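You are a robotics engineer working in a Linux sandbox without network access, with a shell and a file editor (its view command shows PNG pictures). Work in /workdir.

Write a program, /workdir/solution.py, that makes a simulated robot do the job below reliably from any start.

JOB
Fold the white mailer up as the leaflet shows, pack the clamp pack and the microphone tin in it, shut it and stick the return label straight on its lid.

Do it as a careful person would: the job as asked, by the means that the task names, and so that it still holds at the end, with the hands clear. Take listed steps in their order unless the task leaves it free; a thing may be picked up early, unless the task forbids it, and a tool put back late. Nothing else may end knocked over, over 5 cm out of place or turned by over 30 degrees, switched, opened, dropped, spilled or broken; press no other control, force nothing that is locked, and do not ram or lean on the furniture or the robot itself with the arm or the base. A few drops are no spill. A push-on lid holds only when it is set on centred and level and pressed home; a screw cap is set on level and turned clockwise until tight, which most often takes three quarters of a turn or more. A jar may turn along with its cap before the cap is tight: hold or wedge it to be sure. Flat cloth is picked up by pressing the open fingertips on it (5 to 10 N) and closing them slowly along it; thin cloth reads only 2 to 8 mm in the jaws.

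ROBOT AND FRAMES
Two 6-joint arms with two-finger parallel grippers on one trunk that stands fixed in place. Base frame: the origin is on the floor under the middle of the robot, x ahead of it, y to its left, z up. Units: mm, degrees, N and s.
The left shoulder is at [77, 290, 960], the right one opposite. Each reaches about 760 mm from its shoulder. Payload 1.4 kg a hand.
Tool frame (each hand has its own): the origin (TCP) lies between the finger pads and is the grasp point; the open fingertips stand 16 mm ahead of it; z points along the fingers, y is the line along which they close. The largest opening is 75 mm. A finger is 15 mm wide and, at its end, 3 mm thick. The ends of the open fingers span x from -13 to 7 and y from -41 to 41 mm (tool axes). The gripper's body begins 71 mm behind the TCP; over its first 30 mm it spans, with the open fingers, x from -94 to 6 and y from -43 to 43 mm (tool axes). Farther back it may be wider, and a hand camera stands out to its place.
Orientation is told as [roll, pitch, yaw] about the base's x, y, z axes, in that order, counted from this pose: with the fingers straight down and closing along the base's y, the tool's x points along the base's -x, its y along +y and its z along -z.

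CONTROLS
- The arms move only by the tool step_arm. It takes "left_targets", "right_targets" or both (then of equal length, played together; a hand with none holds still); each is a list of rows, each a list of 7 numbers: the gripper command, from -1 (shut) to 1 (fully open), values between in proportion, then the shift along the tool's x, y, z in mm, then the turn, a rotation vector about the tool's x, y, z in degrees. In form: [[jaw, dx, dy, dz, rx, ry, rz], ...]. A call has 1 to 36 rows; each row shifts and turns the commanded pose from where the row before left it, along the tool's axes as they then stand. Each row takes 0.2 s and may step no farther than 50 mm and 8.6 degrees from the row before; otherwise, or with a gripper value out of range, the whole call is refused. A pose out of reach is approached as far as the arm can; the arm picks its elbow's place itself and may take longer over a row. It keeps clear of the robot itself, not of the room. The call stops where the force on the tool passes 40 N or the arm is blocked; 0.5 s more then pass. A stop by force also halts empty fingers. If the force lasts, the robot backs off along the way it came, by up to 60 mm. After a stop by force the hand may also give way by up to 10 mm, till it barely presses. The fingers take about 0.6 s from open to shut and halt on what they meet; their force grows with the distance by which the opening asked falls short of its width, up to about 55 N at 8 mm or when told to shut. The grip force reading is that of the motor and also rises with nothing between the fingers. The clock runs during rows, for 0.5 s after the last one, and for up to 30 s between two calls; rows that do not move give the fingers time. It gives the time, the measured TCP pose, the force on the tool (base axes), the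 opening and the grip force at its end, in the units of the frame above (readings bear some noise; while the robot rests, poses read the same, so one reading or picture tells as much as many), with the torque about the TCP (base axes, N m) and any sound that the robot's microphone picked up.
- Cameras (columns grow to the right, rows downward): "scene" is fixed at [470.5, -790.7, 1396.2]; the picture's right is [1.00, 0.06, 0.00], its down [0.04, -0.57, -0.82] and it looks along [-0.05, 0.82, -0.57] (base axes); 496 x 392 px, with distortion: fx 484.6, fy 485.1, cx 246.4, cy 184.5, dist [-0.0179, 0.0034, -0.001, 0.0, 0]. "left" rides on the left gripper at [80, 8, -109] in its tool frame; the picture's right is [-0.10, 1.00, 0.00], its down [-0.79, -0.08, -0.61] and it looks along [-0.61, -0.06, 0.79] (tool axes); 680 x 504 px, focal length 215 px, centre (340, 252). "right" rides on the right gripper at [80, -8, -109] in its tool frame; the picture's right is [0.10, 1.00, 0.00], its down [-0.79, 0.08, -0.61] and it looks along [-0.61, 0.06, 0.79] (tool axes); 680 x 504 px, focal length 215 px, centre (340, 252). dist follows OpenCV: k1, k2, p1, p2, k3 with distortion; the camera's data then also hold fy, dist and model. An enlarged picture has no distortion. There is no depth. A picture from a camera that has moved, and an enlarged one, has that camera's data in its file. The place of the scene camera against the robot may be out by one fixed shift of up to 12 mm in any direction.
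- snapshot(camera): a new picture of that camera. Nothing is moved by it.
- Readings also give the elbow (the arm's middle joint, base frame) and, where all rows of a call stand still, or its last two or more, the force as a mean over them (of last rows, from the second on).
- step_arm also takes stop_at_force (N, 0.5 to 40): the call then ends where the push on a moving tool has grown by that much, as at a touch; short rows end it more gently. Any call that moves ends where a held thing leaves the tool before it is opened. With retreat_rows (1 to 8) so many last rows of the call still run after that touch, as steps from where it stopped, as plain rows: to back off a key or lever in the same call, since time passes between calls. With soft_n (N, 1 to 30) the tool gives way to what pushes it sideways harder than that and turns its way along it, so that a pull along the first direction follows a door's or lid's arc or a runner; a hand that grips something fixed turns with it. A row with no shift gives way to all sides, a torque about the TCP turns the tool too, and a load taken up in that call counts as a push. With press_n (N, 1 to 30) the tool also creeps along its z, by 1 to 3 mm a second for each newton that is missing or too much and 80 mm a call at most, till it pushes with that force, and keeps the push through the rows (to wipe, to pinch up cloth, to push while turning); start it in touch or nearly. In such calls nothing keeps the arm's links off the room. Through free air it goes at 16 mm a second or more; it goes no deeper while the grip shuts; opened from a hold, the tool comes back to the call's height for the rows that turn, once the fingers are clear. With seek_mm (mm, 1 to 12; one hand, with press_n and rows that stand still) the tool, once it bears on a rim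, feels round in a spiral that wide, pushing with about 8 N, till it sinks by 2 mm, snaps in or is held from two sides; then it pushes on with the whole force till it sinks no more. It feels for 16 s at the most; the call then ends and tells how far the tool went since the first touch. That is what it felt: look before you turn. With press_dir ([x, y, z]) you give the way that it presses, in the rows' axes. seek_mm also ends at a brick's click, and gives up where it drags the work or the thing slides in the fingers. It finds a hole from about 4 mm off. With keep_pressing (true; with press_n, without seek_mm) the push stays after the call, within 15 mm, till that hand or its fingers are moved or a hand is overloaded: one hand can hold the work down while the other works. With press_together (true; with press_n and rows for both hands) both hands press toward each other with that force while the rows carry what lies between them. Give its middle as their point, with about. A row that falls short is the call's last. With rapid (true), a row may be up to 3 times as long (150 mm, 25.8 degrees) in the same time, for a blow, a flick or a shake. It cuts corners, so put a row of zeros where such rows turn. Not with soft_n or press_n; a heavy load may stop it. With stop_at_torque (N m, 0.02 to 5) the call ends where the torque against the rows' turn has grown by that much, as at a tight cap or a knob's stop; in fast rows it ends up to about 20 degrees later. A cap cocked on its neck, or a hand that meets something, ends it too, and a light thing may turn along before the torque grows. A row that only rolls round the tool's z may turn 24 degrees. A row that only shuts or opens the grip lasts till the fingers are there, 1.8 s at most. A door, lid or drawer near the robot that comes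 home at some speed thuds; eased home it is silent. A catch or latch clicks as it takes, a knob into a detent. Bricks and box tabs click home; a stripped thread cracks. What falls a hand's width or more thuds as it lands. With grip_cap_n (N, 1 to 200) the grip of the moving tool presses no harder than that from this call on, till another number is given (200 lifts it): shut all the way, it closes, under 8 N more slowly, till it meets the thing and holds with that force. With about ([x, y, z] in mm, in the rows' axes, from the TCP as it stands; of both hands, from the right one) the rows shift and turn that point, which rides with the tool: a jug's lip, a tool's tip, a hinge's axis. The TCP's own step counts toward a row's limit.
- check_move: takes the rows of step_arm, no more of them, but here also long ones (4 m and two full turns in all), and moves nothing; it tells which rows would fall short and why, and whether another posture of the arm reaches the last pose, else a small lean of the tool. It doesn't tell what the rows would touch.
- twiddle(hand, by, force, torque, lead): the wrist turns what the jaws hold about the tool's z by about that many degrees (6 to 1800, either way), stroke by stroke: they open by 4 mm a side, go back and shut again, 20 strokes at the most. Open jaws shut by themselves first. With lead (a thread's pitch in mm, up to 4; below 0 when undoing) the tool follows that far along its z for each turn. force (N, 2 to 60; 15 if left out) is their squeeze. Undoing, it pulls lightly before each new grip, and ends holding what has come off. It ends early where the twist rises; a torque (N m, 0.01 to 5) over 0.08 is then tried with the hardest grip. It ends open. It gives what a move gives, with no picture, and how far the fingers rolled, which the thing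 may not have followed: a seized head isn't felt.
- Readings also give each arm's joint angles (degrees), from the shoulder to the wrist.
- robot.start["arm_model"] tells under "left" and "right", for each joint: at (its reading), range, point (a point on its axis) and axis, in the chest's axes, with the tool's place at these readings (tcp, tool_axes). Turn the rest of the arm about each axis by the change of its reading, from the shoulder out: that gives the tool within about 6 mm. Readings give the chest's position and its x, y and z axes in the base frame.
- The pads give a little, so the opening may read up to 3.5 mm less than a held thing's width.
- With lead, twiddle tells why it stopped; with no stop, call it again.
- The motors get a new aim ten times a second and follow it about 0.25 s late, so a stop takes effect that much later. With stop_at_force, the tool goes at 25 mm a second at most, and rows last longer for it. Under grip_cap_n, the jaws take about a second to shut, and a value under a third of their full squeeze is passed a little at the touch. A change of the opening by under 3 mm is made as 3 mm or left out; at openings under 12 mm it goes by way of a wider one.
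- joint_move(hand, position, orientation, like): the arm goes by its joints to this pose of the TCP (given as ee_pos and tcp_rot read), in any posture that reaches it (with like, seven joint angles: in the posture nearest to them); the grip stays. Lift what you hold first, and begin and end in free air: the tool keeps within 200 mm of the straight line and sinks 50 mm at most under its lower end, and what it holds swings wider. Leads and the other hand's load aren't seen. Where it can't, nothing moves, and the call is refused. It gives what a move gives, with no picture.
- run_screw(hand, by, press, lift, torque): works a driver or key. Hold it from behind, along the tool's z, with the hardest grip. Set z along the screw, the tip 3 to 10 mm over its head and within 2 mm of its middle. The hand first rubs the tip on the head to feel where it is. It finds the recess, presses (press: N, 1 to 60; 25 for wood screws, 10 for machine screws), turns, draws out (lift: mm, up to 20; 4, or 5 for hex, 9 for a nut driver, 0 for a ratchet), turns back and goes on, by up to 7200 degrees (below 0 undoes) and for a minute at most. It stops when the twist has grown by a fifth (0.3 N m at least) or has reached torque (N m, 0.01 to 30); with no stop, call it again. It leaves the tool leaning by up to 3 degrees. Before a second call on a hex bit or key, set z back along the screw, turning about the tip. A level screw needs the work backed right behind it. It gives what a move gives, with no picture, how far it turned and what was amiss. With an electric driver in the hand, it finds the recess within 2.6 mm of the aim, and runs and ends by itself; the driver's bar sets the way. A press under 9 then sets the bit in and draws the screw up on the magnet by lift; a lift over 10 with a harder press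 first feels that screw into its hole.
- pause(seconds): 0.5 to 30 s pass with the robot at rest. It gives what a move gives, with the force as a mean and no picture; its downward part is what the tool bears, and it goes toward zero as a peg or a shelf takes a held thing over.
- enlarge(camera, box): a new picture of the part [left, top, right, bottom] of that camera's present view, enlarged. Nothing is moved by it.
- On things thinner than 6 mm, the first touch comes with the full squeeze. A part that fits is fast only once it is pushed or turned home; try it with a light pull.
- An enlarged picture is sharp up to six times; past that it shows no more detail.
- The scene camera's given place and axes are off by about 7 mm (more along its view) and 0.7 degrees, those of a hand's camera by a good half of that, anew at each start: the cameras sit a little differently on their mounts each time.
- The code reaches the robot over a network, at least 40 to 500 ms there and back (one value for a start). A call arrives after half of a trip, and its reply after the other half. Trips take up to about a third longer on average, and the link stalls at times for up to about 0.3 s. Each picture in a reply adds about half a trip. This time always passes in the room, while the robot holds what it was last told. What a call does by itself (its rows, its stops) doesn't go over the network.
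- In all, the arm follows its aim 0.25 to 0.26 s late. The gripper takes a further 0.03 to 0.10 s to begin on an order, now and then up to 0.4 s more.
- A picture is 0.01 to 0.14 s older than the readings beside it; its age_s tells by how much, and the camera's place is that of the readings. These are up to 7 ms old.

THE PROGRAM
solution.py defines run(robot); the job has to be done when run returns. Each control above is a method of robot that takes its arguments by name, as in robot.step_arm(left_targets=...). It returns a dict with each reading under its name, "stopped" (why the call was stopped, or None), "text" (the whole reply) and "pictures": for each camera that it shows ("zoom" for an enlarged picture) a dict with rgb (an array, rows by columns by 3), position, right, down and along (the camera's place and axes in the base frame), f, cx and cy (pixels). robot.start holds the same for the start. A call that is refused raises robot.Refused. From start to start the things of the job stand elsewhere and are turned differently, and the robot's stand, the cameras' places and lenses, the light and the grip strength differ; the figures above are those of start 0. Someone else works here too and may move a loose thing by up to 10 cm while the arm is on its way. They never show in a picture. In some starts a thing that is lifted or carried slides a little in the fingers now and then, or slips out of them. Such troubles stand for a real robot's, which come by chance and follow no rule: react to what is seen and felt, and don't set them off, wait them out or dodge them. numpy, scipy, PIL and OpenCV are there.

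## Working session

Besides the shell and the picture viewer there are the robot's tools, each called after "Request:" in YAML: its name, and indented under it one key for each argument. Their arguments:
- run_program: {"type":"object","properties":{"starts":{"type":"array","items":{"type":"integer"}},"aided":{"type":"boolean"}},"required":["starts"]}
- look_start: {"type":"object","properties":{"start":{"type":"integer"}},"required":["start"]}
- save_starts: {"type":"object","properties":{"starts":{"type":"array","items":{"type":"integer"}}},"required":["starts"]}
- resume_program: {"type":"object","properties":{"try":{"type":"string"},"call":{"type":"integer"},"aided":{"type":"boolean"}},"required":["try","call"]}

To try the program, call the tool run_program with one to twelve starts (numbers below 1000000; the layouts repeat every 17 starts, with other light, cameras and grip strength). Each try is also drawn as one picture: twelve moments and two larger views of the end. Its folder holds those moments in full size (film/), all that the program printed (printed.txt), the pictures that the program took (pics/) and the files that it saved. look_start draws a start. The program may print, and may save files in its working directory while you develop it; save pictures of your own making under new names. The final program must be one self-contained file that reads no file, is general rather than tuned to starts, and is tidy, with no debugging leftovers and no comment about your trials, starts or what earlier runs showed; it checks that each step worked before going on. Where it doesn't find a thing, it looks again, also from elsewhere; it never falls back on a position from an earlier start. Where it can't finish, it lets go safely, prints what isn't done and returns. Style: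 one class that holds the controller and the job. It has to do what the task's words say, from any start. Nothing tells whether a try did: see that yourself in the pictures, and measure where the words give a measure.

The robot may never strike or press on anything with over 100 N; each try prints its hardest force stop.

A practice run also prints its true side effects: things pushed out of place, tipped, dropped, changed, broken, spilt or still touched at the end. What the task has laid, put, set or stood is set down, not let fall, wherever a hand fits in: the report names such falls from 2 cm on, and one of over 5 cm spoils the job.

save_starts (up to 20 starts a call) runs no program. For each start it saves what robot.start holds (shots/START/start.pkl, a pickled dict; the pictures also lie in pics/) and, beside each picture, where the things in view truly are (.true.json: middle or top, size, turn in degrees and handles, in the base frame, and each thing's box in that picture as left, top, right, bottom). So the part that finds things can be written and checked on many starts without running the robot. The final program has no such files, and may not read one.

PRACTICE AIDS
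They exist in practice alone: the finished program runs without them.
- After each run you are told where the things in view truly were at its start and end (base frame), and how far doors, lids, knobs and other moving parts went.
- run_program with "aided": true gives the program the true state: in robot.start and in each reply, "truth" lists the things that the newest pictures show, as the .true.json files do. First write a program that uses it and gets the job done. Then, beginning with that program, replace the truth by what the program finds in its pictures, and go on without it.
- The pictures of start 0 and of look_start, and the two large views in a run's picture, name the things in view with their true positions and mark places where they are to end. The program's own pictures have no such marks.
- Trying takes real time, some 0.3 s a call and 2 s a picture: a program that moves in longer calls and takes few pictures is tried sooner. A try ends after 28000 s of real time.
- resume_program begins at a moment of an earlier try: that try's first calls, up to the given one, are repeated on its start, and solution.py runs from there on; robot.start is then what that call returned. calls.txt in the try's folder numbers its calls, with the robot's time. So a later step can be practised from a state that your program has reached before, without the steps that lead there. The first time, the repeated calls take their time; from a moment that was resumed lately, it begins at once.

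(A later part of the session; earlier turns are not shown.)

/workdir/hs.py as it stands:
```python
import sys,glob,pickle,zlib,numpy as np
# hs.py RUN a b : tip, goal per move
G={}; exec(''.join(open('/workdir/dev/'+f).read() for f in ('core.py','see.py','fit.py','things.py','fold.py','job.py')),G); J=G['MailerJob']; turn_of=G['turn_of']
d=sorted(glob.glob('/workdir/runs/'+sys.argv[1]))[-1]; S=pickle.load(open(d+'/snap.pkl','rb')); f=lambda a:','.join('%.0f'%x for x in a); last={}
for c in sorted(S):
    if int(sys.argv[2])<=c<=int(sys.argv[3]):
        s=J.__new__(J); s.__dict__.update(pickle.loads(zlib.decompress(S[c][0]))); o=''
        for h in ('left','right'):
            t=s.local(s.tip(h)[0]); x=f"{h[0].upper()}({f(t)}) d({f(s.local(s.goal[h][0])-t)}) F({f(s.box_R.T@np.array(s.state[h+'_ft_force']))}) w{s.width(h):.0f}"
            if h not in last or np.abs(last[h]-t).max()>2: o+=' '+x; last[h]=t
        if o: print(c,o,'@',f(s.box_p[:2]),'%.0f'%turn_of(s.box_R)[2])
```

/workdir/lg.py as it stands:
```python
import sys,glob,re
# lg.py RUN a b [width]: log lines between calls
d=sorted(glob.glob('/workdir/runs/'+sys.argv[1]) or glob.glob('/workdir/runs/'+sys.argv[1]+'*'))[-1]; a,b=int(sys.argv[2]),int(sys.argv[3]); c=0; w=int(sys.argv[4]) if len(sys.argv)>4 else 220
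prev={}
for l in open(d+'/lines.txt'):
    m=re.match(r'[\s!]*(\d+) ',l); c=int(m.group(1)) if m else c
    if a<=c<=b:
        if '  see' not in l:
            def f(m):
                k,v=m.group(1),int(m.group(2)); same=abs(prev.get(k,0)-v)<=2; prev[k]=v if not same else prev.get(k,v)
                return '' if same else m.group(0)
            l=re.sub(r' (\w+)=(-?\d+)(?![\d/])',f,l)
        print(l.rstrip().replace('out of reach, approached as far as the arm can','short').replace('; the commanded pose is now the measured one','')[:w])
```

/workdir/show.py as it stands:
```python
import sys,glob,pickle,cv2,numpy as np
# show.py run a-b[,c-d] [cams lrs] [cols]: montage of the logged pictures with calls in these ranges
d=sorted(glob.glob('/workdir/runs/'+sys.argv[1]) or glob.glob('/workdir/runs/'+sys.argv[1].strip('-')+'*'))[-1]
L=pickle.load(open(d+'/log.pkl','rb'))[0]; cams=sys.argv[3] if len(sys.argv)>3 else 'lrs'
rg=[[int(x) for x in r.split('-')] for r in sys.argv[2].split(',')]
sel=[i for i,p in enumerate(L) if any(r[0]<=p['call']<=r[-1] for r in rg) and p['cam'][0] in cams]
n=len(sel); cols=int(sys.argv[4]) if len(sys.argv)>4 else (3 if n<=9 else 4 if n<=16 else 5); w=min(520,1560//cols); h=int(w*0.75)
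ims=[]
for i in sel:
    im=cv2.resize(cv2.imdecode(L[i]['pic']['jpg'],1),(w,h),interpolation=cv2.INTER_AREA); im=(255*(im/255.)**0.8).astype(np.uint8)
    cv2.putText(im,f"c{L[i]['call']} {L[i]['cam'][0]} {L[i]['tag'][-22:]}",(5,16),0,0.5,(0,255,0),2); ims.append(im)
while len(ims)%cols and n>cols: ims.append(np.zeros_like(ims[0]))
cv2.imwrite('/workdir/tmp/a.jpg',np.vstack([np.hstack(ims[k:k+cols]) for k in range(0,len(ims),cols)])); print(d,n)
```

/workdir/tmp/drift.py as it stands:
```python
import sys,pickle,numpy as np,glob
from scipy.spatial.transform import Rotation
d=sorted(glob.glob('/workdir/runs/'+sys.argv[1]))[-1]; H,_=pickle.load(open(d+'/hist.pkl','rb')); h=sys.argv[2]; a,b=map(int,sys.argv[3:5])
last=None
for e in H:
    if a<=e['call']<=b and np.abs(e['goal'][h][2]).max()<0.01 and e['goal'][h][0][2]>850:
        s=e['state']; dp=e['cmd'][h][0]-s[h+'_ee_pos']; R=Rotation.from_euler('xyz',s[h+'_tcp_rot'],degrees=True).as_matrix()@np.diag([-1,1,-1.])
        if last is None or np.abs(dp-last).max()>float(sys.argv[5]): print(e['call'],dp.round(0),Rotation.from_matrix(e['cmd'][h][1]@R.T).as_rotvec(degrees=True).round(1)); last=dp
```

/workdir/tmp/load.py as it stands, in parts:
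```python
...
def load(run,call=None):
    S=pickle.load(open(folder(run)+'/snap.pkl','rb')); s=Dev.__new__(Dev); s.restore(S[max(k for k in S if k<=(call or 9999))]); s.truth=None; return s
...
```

```bash
cd /workdir && ls runs/083_start123; python3 - <<'E'
import pickle
H,_=pickle.load(open('/workdir/runs/083_start123/hist.pkl','rb'))
for e in H:
    if e['call'] in (174,175,433,434,435,436): print(e['call'],e['state']['text'][:700].replace('\n',' | '),e['cmd']['left'][0].round(0)); print()
E
sed -n '432,437p' runs/083_start123/calls.txt | cut -c1-300; python3 lg.py 083_start123 425 440 200
```

```text
calls.txt
film
film.png
hist.pkl
lines.txt
log.pkl
pics
printed.txt
snap.pkl
solution.py
174 time: 207.7 | left_ee_pos: [399.5, 33.2, 763.1] | left_tcp_rot: [1.0, -40.9, -93.5] | left_ft_force: [0.4, 0.6, 1.5] | left_torque: [-0.07, -0.02, -0.02] | left_grip_width: 0.0 | left_grasp_force: 41.5 | left_joint angles: [29.3, 39.0, 0.0, 110.0, 9.4, 54.4, -56.9] | left_elbow: [222.1, 209.0, 1165.1] | right_ee_pos: [347.8, -65.9, 769.0] | right_tcp_rot: [1.5, -27.6, 78.4] | right_ft_force: [-0.4, -0.5, 4.5] | right_torque: [0.01, 0.07, -0.01] | right_grip_width: 0.0 | right_grasp_force: 39.8 | right_joint angles: [34.6, 29.1, 0.0, 121.6, 9.7, 70.1, -40.7] | right_elbow: [182.0, -216.0, 1191.0] | right joints allow a turn about the tool's z of: [170.0, -70.0] | chest position: [-0.2, -0.1, 960.0] | chest axes: [[1.0, 0.0, 0.000 [400.  33. 763.]

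175 time: 209.1 | left_ee_pos: [402.7, 33.9, 763.2] | left_tcp_rot: [2.2, -40.4, -94.1] | left_ft_force: [0.0, 1.2, 2.0] | left_mean force: [0.63, 0.41, 1.12] | left_torque: [-0.08, -0.06, -0.04] | left_grip_width: 24.9 | left_grasp_force: 0.1 | left_joint angles: [29.3, 38.9, 0.0, 109.9, 9.0, 55.3, -57.0] | left_elbow: [222.1, 209.0, 1165.1] | right_ee_pos: [348.0, -65.9, 769.1] | right_tcp_rot: [1.5, -27.5, 78.4] | right_ft_force: [-0.1, 0.0, 5.6] | right_mean force: [-0.51, -0.4, 5.33] | right_torque: [0.01, 0.04, 0.0] | right_grip_width: 0.0 | right_grasp_force: 39.9 | right_joint angles: [34.6, 29.1, 0.0, 121.6, 9.7, 70.2, -40.8] | right_elbow: [182.0, -216.0, 1191.0] | left joints allow a turn about the tool's z of: [60.0, -18 [400.  33. 763.]

433 time: 647.1 | left_ee_pos: [371.1, -9.8, 766.0] | left_tcp_rot: [-2.5, -28.2, 0.7] | left_ft_force: [-1.9, 1.6, 6.2] | left_torque: [-0.1, 0.02, -0.05] | left_grip_width: 39.3 | left_grasp_force: 13.8 | left_joint angles: [48.2, 39.2, 0.0, 104.7, 14.8, 109.1, 44.6] | left_elbow: [184.9, 160.9, 1165.2] | right_ee_pos: [372.5, -185.8, 890.4] | right_tcp_rot: [20.4, -0.7, -1.6] | right_ft_force: [-1.7, -0.5, 0.0] | right_torque: [-0.05, -0.02, -0.01] | right_grip_width: 30.0 | right_grasp_force: 0.0 | right_joint angles: [8.9, 20.9, 0.0, 102.8, 51.7, 70.1, 11.2] | right_elbow: [173.2, -282.1, 1207.1] | left joints allow a turn about the tool's z of: [170.0, -70.0] | chest position: [-0.2, -0.0, 960.0] | chest axes: [[1.0, 0.0, 0.00 [362.  -1. 751.]

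435 time: 649.1 | left_ee_pos: [368.5, -6.1, 761.9] | left_tcp_rot: [-3.4, -30.2, 1.4] | left_ft_force: [-0.3, -2.0, 12.2] | left_torque: [0.43, 0.07, 0.05] | left_grip_width: 49.2 | left_grasp_force: 0.2 | left_joint angles: [48.5, 38.2, 0.0, 108.6, 10.1, 110.2, 44.7] | left_elbow: [181.1, 163.1, 1167.9] | right_ee_pos: [372.5, -185.6, 890.4] | right_tcp_rot: [20.4, -0.7, -1.6] | right_ft_force: [-1.8, -0.5, -0.9] | right_torque: [-0.02, 0.0, -0.01] | right_grip_width: 30.0 | right_grasp_force: 0.2 | right_joint angles: [8.9, 20.9, 0.0, 102.8, 51.7, 70.1, 11.2] | right_elbow: [173.2, -282.1, 1207.1] | left joints allow a turn about the tool's z of: [170.0, -70.0] | right joints allow a turn about the tool's z of: [110.0, -130.0] |  [362.  -1. 751.]

436 time: 651.8 | left_ee_pos: [342.5, 9.2, 849.2] | left_tcp_rot: [-1.5, -28.2, 0.5] | left_ft_force: [0.8, 0.4, -1.8] | left_torque: [0.02, -0.02, -0.02] | left_grip_width: 49.2 | left_grasp_force: 0.1 | left_joint angles: [49.8, 23.7, 0.0, 107.3, 28.9, 110.3, 46.3] | left_elbow: [141.9, 204.0, 1202.0] | right_ee_pos: [372.7, -185.7, 890.5] | right_tcp_rot: [20.4, -0.7, -1.6] | right_ft_force: [-2.2, -0.5, -0.3] | right_torque: [-0.03, -0.01, 0.03] | right_grip_width: 30.0 | right_grasp_force: 0.2 | right_joint angles: [8.9, 20.9, 0.0, 102.8, 51.7, 70.1, 11.2] | right_elbow: [173.2, -282.1, 1207.1] | left joints allow a turn about the tool's z of: [170.0, -70.0] | chest position: [-0.1, -0.0, 960.0] | chest axes: [[1.0, 0.0, 0.0], [354.  -6. 872.]

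432 643.0 s step_arm
433 647.1 s step_arm
434 648.3 s step_arm
435 649.1 s step_arm
436 651.8 s step_arm
437 654.0 s step_arm
425   match clamp pack 0.73 err [-3.1  1.6  8.5] true yaw -140 tilt 0
   refind 0.73 [ 2. -3.  0.] -3
428 picked L(162,248,8) d(-2,-1,-4) r(-0,0,0) F(0,1,1) w39 RFe=89 LBe=89 RBe=89 Lo=90 Ro=90 Rt=83 Ri=96 |box 0,-2,1 y-1 t0
430 carried L(-11,178,44) d(5,-3,6) r(-1,-2,-0) F(2,-1,-2) w39 LFe=89 Lt=82 Li=97 |box 0,-2,1 y-1 t0
431 carried L(-10,-25,88) d(4,-4,0) r(-0,-1,1) F(-2,4,0) w39 F=89 B=89 |box 0,-2,1 y-1 t0
433 set L(-5,-33,9) d(3,-0,-2) r(-0,-1,1) F(-2,2,6) w39 |box 0,-2,1 y-1 t0
   ! 434 left hand short: row 1 (row 1: the arm can't take that pose from this posture; short by 0
440   see q0.32 moved 0 err 0,-2,-1
440   match clamp pack 0.67 err [-6.6 12.2  9. ] true yaw 168 tilt 0
440   match clamp pack 0.68 err [-2.3  0.2  9. ] true yaw 168 tilt 0
   packed clamp pack 0.68 [ -4.8 -23.9  20. ]
```

```bash
cd /workdir && cat tmp/vt.py; ls tmp/*.py; python3 lg.py 083_start121 275 345 170 | sed -E 's/ (F|B|LFe|RFe|LBe|Lo|Ro|Lt|Rt|Li|Ri)=[0-9-]+//g'; python3 hs.py 083_start121 284 290
```

```text
import sys,copy,time
src=''.join(open('/workdir/dev/'+f).read() for f in ('core.py','see.py','fit.py','things.py','fold.py','job.py','devtools.py'))+'\nMARK=""\n'
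exec(src); import glob
def folder(run): return sorted(glob.glob('/workdir/runs/'+run) or glob.glob('/workdir/runs/'+run+'*'))[-1]
def groups(run):
    P,white=pickle.load(open(folder(run)+'/log.pkl','rb')); G=[]; known={}
    for i,p in enumerate(P):
        if p['tag'].startswith('see') and p['cam']=='left' and i+2<len(P) and P[i+2]['cam']=='scene' and P[i+2]['call']==p['call']+2:
            g=P[i:i+3]; T={}
            for q in g: T.update({plain(t['name']):t for t in q['truth'] or []})
            G.append((g,T))
    return G,white
def job(white):
    s=MailerJob.__new__(MailerJob); s.white=white; s.rim=s.blank_edges(); names=list(PANELS)
    def carries(a,b): return b is not None and (a==b or carries(a,PANELS[b][0]))
    s.carries=np.array([[carries(a,b) for b in names] for a in names]); s.log=lambda *a:None; return s
def pic(p): d=dict(p['pic']); d['rgb']=np.ascontiguousarray(cv2.imdecode(d['jpg'],1)[...,::-1]); return d
def draw(s,p):
    im=(255*(p['rgb'][...,::-1]/255.)**0.8).astype(np.uint8).copy(); P,ac,w,k=s.edges(p,s.angle)
    if len(P):
        _,e,sight=s.contrast(p,P,ac,1.5)
        for uv,m,v in zip(s.project(p,P),e.max(1),sight):
            if abs(uv).max()<3000: cv2.circle(im,tuple(np.int32((uv-0.5)*8)),12,(255,0,0) if v<0.5 else (0,220,0) if m>0.35 else (0,0,255),-1,cv2.LINE_AA,3)
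    return im
def sheet(ims,cols=3,w=520):
    ims=[cv2.resize(i,(w,int(w*.75)),interpolation=cv2.INTER_AREA) for i in ims]
    while len(ims)%cols: ims.append(0*ims[0])
    cv2.imwrite('/workdir/tmp/a.jpg',np.vstack([np.hstack(ims[k:k+cols]) for k in range(0,len(ims),cols)]))
def true_pose(g,T):
    m=T['white mailer']; d,t=g[0]['gauge']; y=turn_of(g[0]['box'][1])[2]
    return (turn(z=d)@np.array(m['centre'])+t)[:2], y+(m['yaw']+90+d-y+90)%180-90
if __name__=='__main__':
    run=sys.argv[1]; cams=sys.argv[2]; showc=[int(x) for x in sys.argv[3].split(',')] if len(sys.argv)>3 else []
    G,white=groups(run); s=job(white); ims=[]
    for g,T in G:
        if showc and g[0]['call'] not in showc: continue
        hands,doubt=g[0]['tag'][4:].split(':'); doubt=[d for d in doubt.split(',') if d]
        s.box_p,s.box_R=g[0]['box']; s.angle=dict(g[0]['ang']); s.grips=g[0]['grips']; t0=time.time()
        ps=[s.prepare(pic(p)) for p in g if (p['cam'] in hands) or (p['cam'][0] in cams) or (p['cam']!='scene' and 'h' in cams)]
        for p in ps:
            if p['camera']=='scene': p['play']=np.repeat((15,1.5),3)
            elif p['camera'] not in hands: p['play']=np.repeat((5,1.5),3)
        q=s.fit(ps,doubt); o=''
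        if 'white mailer' in T: c,y=true_pose(g,T); o='%5.1f %5.1f %4.1f'%(*(s.box_p[:2]-c),turn_of(s.box_R)[2]-y)
        print(g[0]['call'],'%.2f'%q,o,[f"{SHORT[d]}={s.angle[d]:.0f}" for d in doubt],' '.join(f"{SHORT[k]}{s.angle[k]-T[k]['now']:+.0f}" for k in SHORT if k in T and abs(s.angle[k]-T[k]['now'])>2.5),'%.1fs'%(time.time()-t0))
        if showc: ims+=[draw(s,p) for p in ps]
    if showc: sheet(ims,3 if len(ims)>4 else 2,520 if len(ims)>4 else 760)
tmp/arms.py
tmp/cal.py
tmp/d.py
tmp/drift.py
tmp/lay.py
tmp/load.py
tmp/map1.py
tmp/map2.py
tmp/p1.py
tmp/p10.py
tmp/p11.py
tmp/p2.py
tmp/p3.py
tmp/p4.py
tmp/p5.py
tmp/p6.py
tmp/p7.py
tmp/p8.py
tmp/p9.py
tmp/room.py
tmp/t.py
tmp/tgt.py
tmp/th.py
tmp/vm.py
tmp/vt.py
275   see q0.44 moved 5 err 1,-0,-1
279 pinched R(80,-95,61) d(0,-3,-5) r(-2,-0,-0) F(-1,1,0) w2 RBe=29 |box 3,8,22 y-1 t13
281 bent R(80,-75,33) d(1,-0,-8) r(-1,-0,0) F(-5,-4,3) w2 RBe=101 |box 4,-0,2 y-1 t1
288   see q0.42 moved 5 err 0,2,-1 RBe=49
288 > right back ear @386,34,-0 |box 0,2,2 y-1 t0
   ! 289 stopped in row 8 (right hand): the force on the tool passed its limit at 40 N (the readings are from after the stop); the commande
289 trouble in back_ear: stopped in row 8 (right hand): the force on the tool passed its limit at 40 N (the readings are from after the stop) L(-53,46,34) d(0,0,0) r(0,0,
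301   see q0.42 moved 0 err 2,1,-1 RBe=48/50
301 > right back ear @386,34,-0 |box 2,1,2 y-1 t0
305   see q0.40 moved 2 err 4,1,-0
307 gripped L(-50,49,33) d(-2,-1,-3) r(-0,0,-0) F(0,1,2) w3 |box 5,1,2 y-0 t0
   ! 308 stopped in row 8 (right hand): the force on the tool passed its limit at 40 N (the readings are from after the stop); the commande
308 trouble in back_ear: stopped in row 8 (right hand): the force on the tool passed its limit at 40 N (the readings are from after the stop) L(-50,49,34) d(0,0,0) r(0,0,
320   see q0.42 moved 4 err 1,1,-1 RBe=48/50
320 > right back ear @387,34,-0 |box 1,1,2 y-1 t0
324   see q0.40 moved 2 err 3,1,-0
326 gripped L(-50,47,34) d(-2,1,-4) r(0,0,0) F(1,1,1) w3 |box 5,1,2 y-0 t0
   ! 327 stopped in row 8 (right hand): the force on the tool passed its limit at 40 N (the readings are from after the stop); the commande
327 trouble in back_ear: stopped in row 8 (right hand): the force on the tool passed its limit at 40 N (the readings are from after the stop) L(-50,47,34) d(0,0,0) r(0,0,
339   see q0.41 moved 3 err 1,1,-1 RBe=48/50
339 > right back ear @388,34,-0 |box 1,1,2 y-1 t0
343   see q0.39 moved 2 err 3,2,-0
345 gripped L(-49,47,34) d(-2,1,-4) r(0,0,-0) F(1,2,1) w3 |box 5,1,2 y-0 t0
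284  L(-50,46,33) d(-2,2,-3) F(-2,4,4) w3 R(75,-116,81) d(0,1,6) F(6,2,-2) w30 @ 382,37 0
285  R(-10,-212,133) d(0,2,2) F(3,1,1) w30 @ 382,37 0
287  R(-10,-212,137) d(-0,2,-2) F(-3,-1,-0) w30 @ 382,37 0
288  L(-54,48,33) d(-2,2,-3) F(-1,2,4) w3 R(-13,-210,137) d(-0,2,-2) F(-3,-1,-0) w30 @ 386,34 -0
289  R(86,-127,37) d(0,0,0) F(3,-0,0) w0 @ 386,34 -0
290  R(86,-124,42) d(-0,-3,-4) F(1,-0,0) w25 @ 386,34 -0
```

```bash
cd /workdir && cat tmp/room.py; python3 tmp/room.py 083_start121 083_start129 083_start123
```

```text
import sys,pickle,zlib,glob,numpy as np,cv2
G={}; exec(open('/workdir/dev/core.py').read().replace('self.on_look','#'),G)
MAP,OUTLINE,turn=G['MAP'],G['OUTLINE'],G['turn']
ims=[]
for a in sys.argv[1:]:
    S=pickle.load(open('/workdir/runs/'+a+'/snap.pkl','rb'))
    last=None
    for c in sorted(S):
        d,z=S[c]
        if z and z!=last:
            last=z; d=pickle.loads(zlib.decompress(d)); room=np.frombuffer(zlib.decompress(z),np.int8).reshape(MAP.shape[:2])
            im=np.dstack([np.clip(128+room*4.,0,255)]*3).astype(np.uint8); im[room<=0]=(0,0,160)
            b=OUTLINE@d['box_R'][:2,:2].T+d['box_p'][:2]-MAP[0,0,:2]
            cv2.polylines(im,[np.int32(b[:,::-1]/3)],True,(0,200,0),1)
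            im=cv2.resize(im[::-1,::-1],None,fx=1.35,fy=1.35); cv2.putText(im,f'{a} {c}',(5,15),0,0.5,(0,255,255),1); ims.append(im)
while len(ims)%3: ims.append(0*ims[0])
cv2.imwrite('/workdir/tmp/a.jpg',np.vstack([np.hstack(ims[k:k+3]) for k in range(0,len(ims),3)]))
```

View /workdir/tmp/a.jpg

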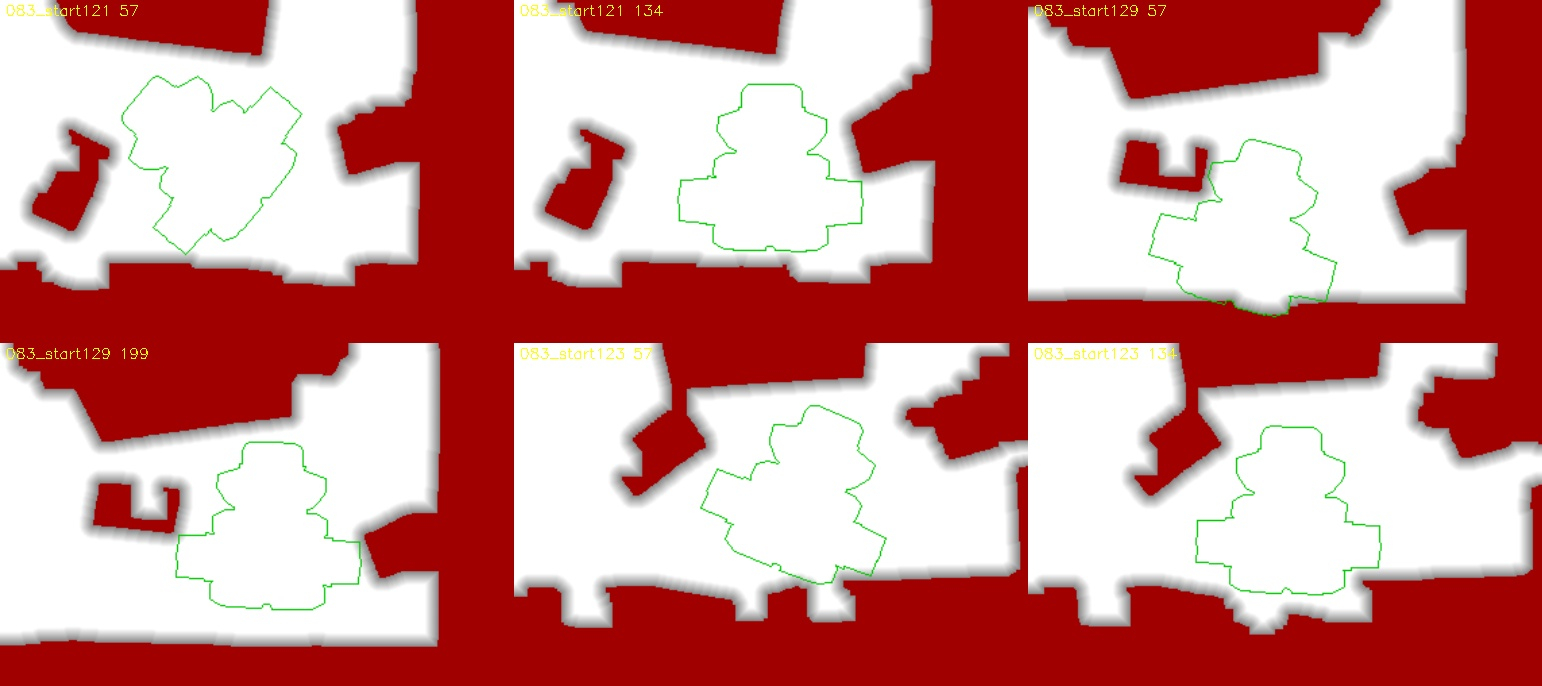

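```bash
cd /workdir && python3 lg.py 083_start129 58 135 170 | cut -c1-150; python3 lg.py 083_start129 200 250 150 | grep -v see;  python3 lg.py 083_start129 440 514 170 | sed -E 's/ (LFe|LBe|Lo|Lt|Li|Lw|Rw)=[0-9-]+//g'; python3 hs.py 083_start129 474 480
```

```text
 68   see q0.45 moved 3 err 2,1,-0
 71 steered L(37,15,3) d(-8,9,-2) r(2,2,-0) F(-1,2,1) w0 R(191,-193,-2) d(15,-5,3) r(-1,-3,-0) F(-3,4,4) w0  |box 3,-2,2 y-0 t0
 72 steered L(37,18,2) d(-16,14,-1) r(3,3,-0) F(2,-1,-1) w0 R(203,-207,-2) d(17,5,3) r(1,-3,0) F(-4,1,4) w0  |box 2,-2,1 y-0 t0
blank 0.7329507 [243.  96. 740.] -14.999999999999998
 82   see q0.43 moved 2 err 4,1,-0
target [336. -20. 740.] from [241.4  96.  740. ] -15.261506351081024
 95   see q0.45 moved 2 err 2,1,-0
 98 steered L(41,16,3) d(-9,8,-2) r(2,2,0) F(-2,1,1) w0 R(193,-194,-2) d(15,-4,3) r(-0,-3,-1) F(-1,6,3) w0  |box 4,-1,1 y1 t0
100 steered L(40,18,2) d(-18,14,-1) r(3,3,0) F(3,-2,0) w0 R(205,-207,-2) d(17,5,3) r(1,-3,-0) F(-5,0,4) w0  |box 3,-2,1 y1 t0
blank 0.7314541 [240.  96. 740.] -14.999999999999998
110   see q0.41 moved 2 err 4,1,1
target [336. -20. 740.] from [238.3  95.8 740. ] -14.98152741651571
127   see q0.33 moved 2 err 2,1,1
130 steered L(39,22,1) d(-4,3,-0) r(1,1,-0) F(-5,5,4) w0 R(215,-208,-1) d(-5,11,2) r(3,1,0) F(3,2,3) w0  |box 129,-89,2 y14 t0
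131 steered L(39,22,1) d(-8,6,-0) r(1,1,-0) F(1,1,5) w0 R(213,-206,-1) d(-8,19,2) r(3,2,1) F(2,-0,2) w0  |box 129,-89,2 y14 t0
blank 0.8548856 [336. -24. 740.] -3.0000000000000004
208 pinch 0.15 30N 12N R(-79,-48,-1) d(8,3,2) r(1,-1,-0) F(-2,1,28) w68  |box 2,-2,1 y-1 t0
210 tilt 0N R(-50,-47,10) d(-15,2,17) r(0,5,-2) F(-1,-0,24) w30 |box 2,-1,1 y-1 t0
220 > front @337,-24,-2 |box 3,1,1 y-1 t0
229 pinch 0.15 30N 12N R(-80,-49,-2) d(9,4,3) r(1,-1,-0) F(-4,0,28) w65 |box 2,-1,1 y-1 t0
231 tilt 5N R(-69,-47,19) d(1,2,6) r(1,1,-1) F(-4,-1,27) w53 F=47 |box 2,-1,2 y-0 t0
241 > front @344,-24,-2 F=21 |box 2,0,2 y-0 t0
   dodge right 3
   ! 440 heard: click
440 i L(-6,80,28) d(-3,1,-4) r(-0,1,0) F(0,-2,3) w11 B=88 RFe=96 RBe=94 Ro=5 |box -2,-1,1 y0 t0
   dodge left 9
   ! 445 stopped in row 3 (left hand): the held thing left the tool
446 j L(-18,83,16) d(9,-3,8) r(-1,-1,1) F(-1,-0,2) w10 F=90 |box 0,1,1 y-2 t0
448 squeezed L(-17,81,17) d(8,-1,7) r(-0,-3,1) F(2,-2,-2) w9 |box 0,1,2 y-2 t0
449 open L(-14,84,18) d(5,-4,6) r(-1,-2,0) F(1,-2,-1) w30 |box 0,1,2 y-2 t0
454   see q0.22 moved 2 err 1,-0,-1
454 > left outer @338,-28,5 |box 1,-0,2 y-1 t0
455 carried R(17,-78,32) d(0,0,-3) r(-0,0,-0) F(-1,-2,1) w2 RBe=82 |box 5,7,4 y-6 t3
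457   see q0.31 moved 8 err -2,4,-1
461 gripped L(-3,84,32) d(5,-4,1) r(-1,-1,-0) F(-1,1,2) w9 |box -1,1,4 y-1 t3
465   see q0.36 moved 2 err -1,-1,-1
466 carried L(-2,81,31) d(-2,0,1) r(0,0,0) F(2,-1,0) w9 |box -0,-1,3 y-1 t2
468   see q0.35 moved 1 err 0,-1,-1
469 tilted L(-3,96,30) d(5,-2,4) r(-1,-1,1) F(1,-1,4) w9 |box -2,10,36 y-2 t23
470 under R(-16,-164,77) d(0,-1,-1) r(-0,-1,-1) F(2,-2,2) w0 |box -2,10,36 y-2 t23
471 down R(-15,-139,57) d(-1,-1,-1) r(-1,-0,-1) F(1,-1,0) w0 Ro=38 Rt=8 Ri=6 |box 1,1,6 y-1 t3
473 a R(-21,-77,95) d(5,0,4) r(-0,-1,-1) F(0,-3,2) w10 Ro=90 |box 0,2,5 y-1 t3
474   see q0.22 moved 6 err -2,-3,-1 Ro=88/90
475 b R(-18,-66,60) d(9,-1,1) r(-1,-2,-1) F(-2,-5,3) w66 RBe=91 Rt=44 Ri=12 |box -1,2,4 y-1 t3
476 d R(-18,-70,39) d(9,-2,9) r(-1,-2,-1) F(2,-0,2) w31 Rt=99 Ri=33 |box -1,3,4 y-1 t2
   ! 477 right hand short: row 13 (row 13: the arm would meet the other arm; short by 1.0 mm and 3
   ! 478 right hand short: row 1 (row 1: the arm would meet the other arm; short by 7.0 mm and 3.0
478 trouble in roll_side: right hand short: row 1 (row 1: the arm would meet the other arm; short by 7.0 mm and 3.0 degrees) L(-5,83,30) d(0,0,0) r(0,0,0) F(-1,3,7) w9 R(
484   see q0.24 moved 7 err 1,-2,-1 Ro=61 Rt=32/57 Ri=13/27
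484 > right outer @383,36,-2 Rt=57 Ri=27 |box 1,-2,5 y-1 t3
485 tilted L(-3,96,29) d(5,-2,5) r(-1,-1,2) F(1,-1,6) w9 Ro=52 |box -3,9,36 y-3 t23
486 under R(-13,-161,72) d(-3,-5,4) r(-0,-0,-1) F(-0,-2,2) w0 RFe=89 |box -3,9,36 y-3 t23
487 down R(-13,-133,55) d(-3,-7,1) r(-1,0,-1) F(1,-0,2) w0 |box -1,-0,3 y-2 t2
489 a R(-19,-71,93) d(3,-6,6) r(-1,-1,-2) F(-1,-2,2) w10 Ro=58 |box 0,-1,3 y-2 t2
490   see q0.24 moved 6 err -3,-6,-1 Ro=69/58
491 b R(-12,-46,90) d(3,-21,-29) r(-7,3,-5) F(-4,-6,12) w64 RFe=143 RBe=140 Ro=65 Rt=69 Ri=47 |box -2,-4,1 y-1 t0
492 d R(-9,-42,67) d(0,-30,-19) r(-7,0,-4) F(-2,-4,11) w30 RFe=96 Ro=69 |box -2,-4,1 y-1 t0
493 f R(-8,-35,57) d(-1,-37,-34) r(-6,2,-3) F(-9,-3,18) w34 RBe=147 Ro=72 Rt=66 |box -2,-4,1 y-1 t0
494 i R(-4,-45,57) d(-5,-36,-33) r(-5,3,-4) F(-7,-0,17) w11 |box -2,-4,1 y-1 t0
495 j R(-6,-44,56) d(-3,-36,-31) r(-5,2,-4) F(-9,-0,25) w11 Rt=63 Ri=51 |box -2,-4,1 y-1 t0
496 squeezed R(-3,-48,56) d(-6,-32,-32) r(-6,2,-3) F(-9,-4,18) w0 Ro=75 |box -2,-4,1 y-1 t0
497 open R(-3,-34,58) d(-6,-46,-34) r(-8,3,-3) F(-8,-1,16) w30 |box -2,-4,1 y-1 t0
   ! 499 stopped in row 6 (right hand): the held thing left the tool
501 pressed R(-15,-75,44) d(6,9,16) r(3,-2,1) F(-0,1,9) w0 RBe=93 Ro=12 Rt=85 Ri=40 |box -2,-5,1 y0 t0
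506   see q0.30 moved 6 err 1,-0,0 Ro=27 Rt=62 Ri=20/27
506 > right outer @383,36,-2 Ri=27 |box 1,-0,1 y0 t0
507 tilted L(-5,96,28) d(7,-2,6) r(-1,-2,1) F(1,-1,4) w9 Rt=57 |box -2,9,34 y-1 t23
508 under R(-15,-166,80) d(-1,0,-4) r(-0,0,-0) F(-1,-3,2) w0 Ro=28 |box -2,9,34 y-1 t23
509 down R(-14,-138,62) d(-2,-2,-6) r(-1,1,-1) F(-1,-0,1) w0 |box -1,2,2 y-1 t0
511 a R(-21,-76,98) d(5,-0,0) r(-0,-0,-1) F(-2,-0,1) w10 Ro=38 |box -1,1,2 y-1 t0
512   see q0.29 moved 3 err -1,-2,1 Ro=62/38
512 trouble in roll_side: the side wall has not come up L(-8,79,29) d(7,-2,4) r(-0,-2,1) F(-2,2,6) w9 R(-20,-79,98) d(5,-0,0) r(-0,-0,-1) F(-2,-0,1) w10 |box -1,-2,2 y1 t
   poor fit 0.19
474  L(-5,78,31) d(4,-3,2) F(-1,2,5) w9 R(-24,-82,95) d(5,0,4) F(0,-3,2) w10 @ 388,41 -1
475  L(-5,82,30) d(5,-7,3) F(-2,2,7) w9 R(-18,-66,60) d(9,-1,1) F(-2,-5,3) w66 @ 388,41 -1
476  R(-18,-70,39) d(9,-2,9) F(2,-0,2) w31 @ 388,41 -1
478  R(-14,-68,27) d(0,0,0) F(-2,-4,4) w32 @ 388,41 -1
479  R(-13,-64,27) d(-1,-4,-1) F(-1,-4,3) w57 @ 388,41 -1
480  L(-6,75,31) d(0,8,-0) F(-2,1,6) w9 R(-42,-67,117) d(1,-2,13) F(1,-1,-2) w55 @ 388,41 -1
```

```bash
cd /workdir && python3 lg.py 083_start126 556 610 170; python3 show.py 083_start126 560-562,574-590 lr
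```

```text
560   match return label 0.40 err [ 1.8 -4.  -6.3] true yaw -151 tilt 77
   held 0.40 -70 41.99999999999954 -2.999999999999986 0
562   see q0.45 moved 6 err -2,5,1
566 over R(7,2,132) d(0,-1,-3) r(-0,0,-1) F(-1,-1,0) w0 F=89 B=91 lid=91 flap=88 Lo=90 Ro=90 Lt=83 Rt=82 Li=97 Ri=98 Lw=89 Rw=90 |box -2,5,1 y1 t0
568 laid R(-36,3,75) d(-6,-2,-13) r(-0,1,-1) F(-0,-1,4) w0 LFe=89 RFe=89 |box -2,5,1 y-0 t0
586   see q0.27 moved 5 err 0,0,0 lid=92
586   match return label 0.15 err [-2.4  8.8  1. ] true yaw -89 tilt 3
586   match return label 0.47 err [ -3.4 -30.2   1. ] true yaw -89 tilt 3
586   match return label 0.24 err [-3.4 -9.2  1. ] true yaw -89 tilt 3
586   match return label 0.47 err [-4.4 27.8  1. ] true yaw -89 tilt 3
   on lid 0.47 [ -7. -30.  59.] -4
607   see q0.28 moved 1 err 1,0,0 lid=88
607   match return label 0.41 err [ 9.  10.7  1. ] true yaw -89 tilt 3
607   match return label 0.49 err [ -4.  -30.3   1. ] true yaw -89 tilt 3
607   match return label 0.22 err [-5.  -7.3  1. ] true yaw -89 tilt 3
607   match return label 0.46 err [-5.  27.7  1. ] true yaw -89 tilt 3
   on lid 0.49 [ -7. -30.  59.] -3
/workdir/runs/083_start126 6
```

View /workdir/tmp/a.jpg

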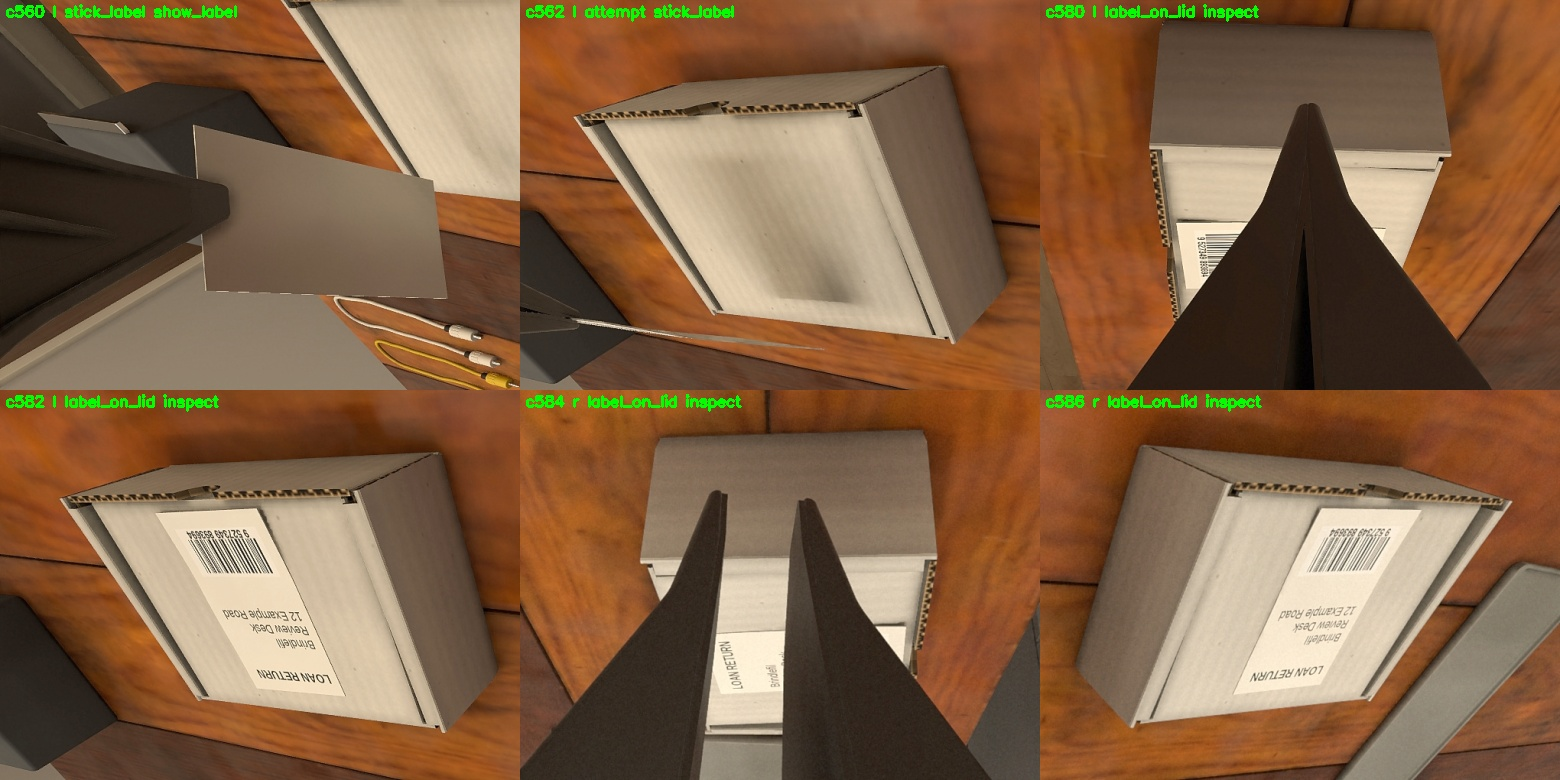

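```bash
cd /workdir && python3 lg.py 083_start123 280 345 170 | sed -E 's/ (LFe|RFe|Lo|Lt|Li|Lw|Rw)=[0-9-]+//g'; python3 hs.py 083_start123 304 316; python3 tmp/drift.py 083_start123 right 100 480 5; sed -n 1,60p dev/plan.py | cut -c1-200
```

```text
284   see q0.43 moved 6 err 1,0,-1 RBe=43
284 > right back ear @366,-4,-0 F=91 LBe=91 Ro=4 |box 1,0,3 y-1 t1
286 carried L(-52,52,30) d(8,3,-1) r(-0,-1,0) F(-2,2,2) w2 |box -1,-1,3 y-1 t1
288   see q0.41 moved 3 err 0,2,-0
291 trouble in back_ear: the mailer gave way instead of its crease L(-51,55,30) d(8,3,-1) r(-0,-1,0) F(-3,2,3) w2 R(72,-68,5) d(8,20,12) r(4,-1,0) F(-3,-4,4) w0 RBe=171 |
303   see q0.42 moved 4 err 1,-2,-1 RBe=91/90
303 > right back ear @375,-10,-0 RBe=90 |box 1,-2,2 y-1 t0
307   see q0.35 moved 3 err 2,1,-0
309 gripped L(-57,44,33) d(6,-3,3) r(-2,-1,0) F(0,1,1) w3 |box -5,1,2 y-0 t0
314   see q0.44 moved 5 err 1,-1,-0 B=-1/-0
315 trouble in raise_back: a pose is out of reach L(-52,45,32) d(5,-4,4) r(-2,-1,-0) F(2,-0,4) w2 R(84,-89,69) d(0,7,1) r(2,1,0) F(2,-0,2) w36 |box 1,-1,2 y-0 t0
326   see q0.41 moved 2 err 1,-1,-1 B=-0/-0
326 > back @368,-9,-0 |box 1,-1,2 y-1 t0
330   see q0.32 moved 3 err 2,1,-1
332 gripped L(-57,45,34) d(5,-4,2) r(-2,-1,0) F(0,1,2) w3 |box -3,1,2 y0 t0
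337   see q0.42 moved 5 err 1,-0,-0 B=-1/-0
341 gripped R(79,-84,23) d(2,4,3) r(2,0,1) F(-1,1,2) w2 |box 1,-2,2 y-1 t0
342 lifted R(48,-84,35) d(-2,4,4) r(1,0,1) F(2,1,4) w2 B=60 |box 1,-2,1 y-1 t0
304  L(-16,211,134) d(6,-1,1) F(3,-1,0) w27 R(-14,-219,134) d(4,5,1) F(-2,0,0) w25 @ 375,-10 -0
305  L(-55,60,79) d(4,-3,-1) F(1,0,1) w40 @ 375,-10 -0
306  L(-57,60,73) d(10,-6,5) F(-2,1,-0) w40 @ 375,-10 -0
307  L(-56,62,73) d(10,-6,5) F(-2,1,-0) w40 R(-12,-217,134) d(4,5,1) F(-1,0,1) w25 @ 374,-12 -0
308  L(-57,45,33) d(6,-4,3) F(0,1,1) w40 @ 374,-12 -0
311  R(-13,-215,131) d(3,5,4) F(2,-1,0) w25 @ 374,-12 -0
314  L(-52,44,32) d(5,-4,4) F(2,-0,6) w2 @ 369,-10 0
315  R(84,-89,69) d(0,7,1) F(2,-0,2) w36 @ 369,-10 0
316  R(80,-97,60) d(4,8,9) F(4,1,-1) w61 @ 369,-10 0
102 [3. 2. 4.] [-0.1  0.   0.2]
109 [ 2.  1. -2.] [-0.3 -0.4 -0. ]
132 [ 1. -1.  3.] [-0.5 -0.7  0.4]
150 [-6. -2. 10.] [-0.7  2.3 -1.1]
178 [ 8.  1. 15.] [ 2.8 -1.1  0.3]
183 [3. 1. 4.] [ 2.4 -0.   0.4]
293 [ 8.  1. 15.] [ 2.8 -1.4 -0.1]
300 [3. 4. 4.] [ 2.7 -0.5  0.6]
386 [ 2. -2.  1.] [ 1.  -0.8 -0.8]
# offline design toolkit: exec(open('dev/plan.py').read())
import pickle,numpy as np,cv2
exec(''.join(open('/workdir/dev/'+f).read() for f in ('core.py','fit.py')))
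np.set_printoptions(precision=1,suppress=True,linewidth=200)
A=lambda *a: np.array(a,float)
def sd(a): return np.sin(np.radians(a))
def cd(a): return np.cos(np.radians(a))
def mirror(poly): return poly+[(u,-v) for u,v in poly[::-1]]
PAN={'base':(None,(0,0),(0,0),mirror([(51.4,83.3),(-51.4,83.3)])),
 'F':('base',(-51.4,0),(-1,0),mirror([(-51.4,80.8),(-109,80.8)])),
 'B':('base',(51.4,0),(1,0),mirror([(108.6,80.8),(51.4,80.8)])),
 'lid':('B',(108.6,0),(1,0),mirror([(208.5,73.1),(108.6,73.1)])),
 'flap':('lid',(208.5,0),(1,0),mirror([(260.3,46),(254,61.2),(239,67.6),(208.5,67.6)]))}
for n,g in (('L',1),('R',-1)):
    f=lambda poly:[(u,g*v) for u,v in poly][::g]
    PAN[n+'Fe']=('F',(0,80*g),(0,g),f([(-55,80),(-55,124),(-59.2,127.7),(-91.3,127.6),(-105.6,102.7),(-107,80)]))
    PAN[n+'Be']=('B',(0,80*g),(0,g),f([(107,80),(105.6,102.7),(91.3,127.6),(59.2,127.7),(55,124),(55,80)]))
    PAN[n+'o']=('base',(0,83.3*g),(0,g),f([(53.3,83.3),(53.3,140.3),(-53.3,140.3),(-53.3,83.3)]))
    PAN[n+'t']=(n+'o',(0,140.3*g),(0,g),f([(49.1,140.3),(49.1,147.1),(-49.1,147.1),(-49.1,140.3)]))
    PAN[n+'i']=(n+'t',(0,147.1*g),(0,g),f([(49,147.1),(45.9,202.5),(-45.9,202.5),(-49,147.1)]))
    PAN[n+'w']=('lid',(0,71.7*g),(0,g),f([(203,71.7),(185.5,120.4),(154.2,120.4),(130.8,104.6),(116,87.3),(110,71.7)]))
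def frames(ang):
    out={}
    for n,(par,piv,o,poly) in PAN.items():
        if par is None: out[n]=(np.eye(3),np.zeros(3)); continue
        M=turn(*(ang.get(n,0)*np.cross(A(*o,0),A(0,0,1)))); c=A(*piv,1.5); R,t=out[par]
        out[n]=(R@M,t+R@(c-M@c))
    return out
def on(ang,n,u,v,z=1.5):
    R,t=frames(ang)[n]; return R@A(u,v,z)+t
PTS={}
for n,(par,piv,o,poly) in PAN.items():
    P=np.array(poly,np.float32); e=[a+(b-a)*k for a,b in zip(P,np.roll(P,-1,0)) for k in np.arange(0,1,4/max(4,np.linalg.norm(b-a)))]
    g=[(u,v) for u in np.arange(P[:,0].min(),P[:,0].max(),6) for v in np.arange(P[:,1].min(),P[:,1].max(),6) if cv2.pointPolygonTest(P,(float(u),float(v)),False)>0]
    X=np.array(e+g); PTS[n]=np.c_[X,np.full(len(X),1.5)]
def seg(X,a,b):
    a=np.array(a,float); d=np.array(b,float)-a; t=np.clip((X-a)@d/(d@d+1e-9),0,1); return np.linalg.norm(X-a-t[:,None]*d,axis=1)
def boxd(q): q=np.array(q); return np.linalg.norm(np.maximum(q,0),axis=0)+np.minimum(q.max(0),0)
def finger_sdf(X,jaw):
    x,y,d=X[:,0],np.abs(X[:,1])-jaw/2,16-X[:,2]
    return boxd([np.maximum(-d,d-72),np.maximum(x-7,(-4-d*0.98-x)*0.714),np.maximum(-y,(y-2.5-0.24*d)*0.97)])
def caps(s,h,p,R,q):
    W=lambda *x:p+R@(A(*x)-TIP); g=SIDE[h]
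    c=[(W(-44,0,-90),W(-44,0,-160),30),(W(-16,0,-122),W(70,8*g,-122),12),(W(80,8*g-10,-114),W(80,8*g+10,-114),20)]
    if q is not None:
        _,_,P,ax=s.chain(h,q); m=W(-44,0,-166)
        c+=[(m,P[3],34),(m,m+(P[4]-m)*1.9,32),(P[3]-ax[3]*20,P[3]+ax[3]*20,36),(P[3],P[2],40),(P[2],P[1],45)]
    return c
def hand_sdf(s,h,p,R,jaw,q,Xw,skip=0):
    X=(Xw-p)@R+TIP; f=finger_sdf(X,jaw)
    b=boxd([np.abs(X[:,0]+44)-50,np.abs(X[:,1])-max(45,jaw/2+24),np.abs(X[:,2]+69)-16])
    for a,e,r in caps(s,h,p,R,q): b=np.minimum(b,seg(Xw,a,e)-r)
    return f,b,X
def hand_pts(s,h,p,R,jaw,q):
    P=[(x,g*(jaw/2+t*(2.5+0.24*d)),16-d) for d in (0,12,25,40,55,70) for x in np.linspace(7,-4-d*0.98,2+d//20) for g in (1,-1) for t in (0,1)]
    w=max(45,jaw/2+24); P+=[(x,y,z) for x in (-94,-69,-44,-19,6) for y in (-w,-w/2,0,w/2,w) for z in (-53,-85)]
    dep=16-np.array(P)[:,2]; P=(np.array(P)-TIP)@R.T+p; r=np.zeros(len(P))
    for a,e,rr in caps(s,h,p,R,q):
        n=2+int(np.linalg.norm(e-a)/30); P=np.r_[P,np.linspace(a,e,n)]; r=np.r_[r,[rr]*n]; dep=np.r_[dep,[99]*n]
    return P,r,dep
```

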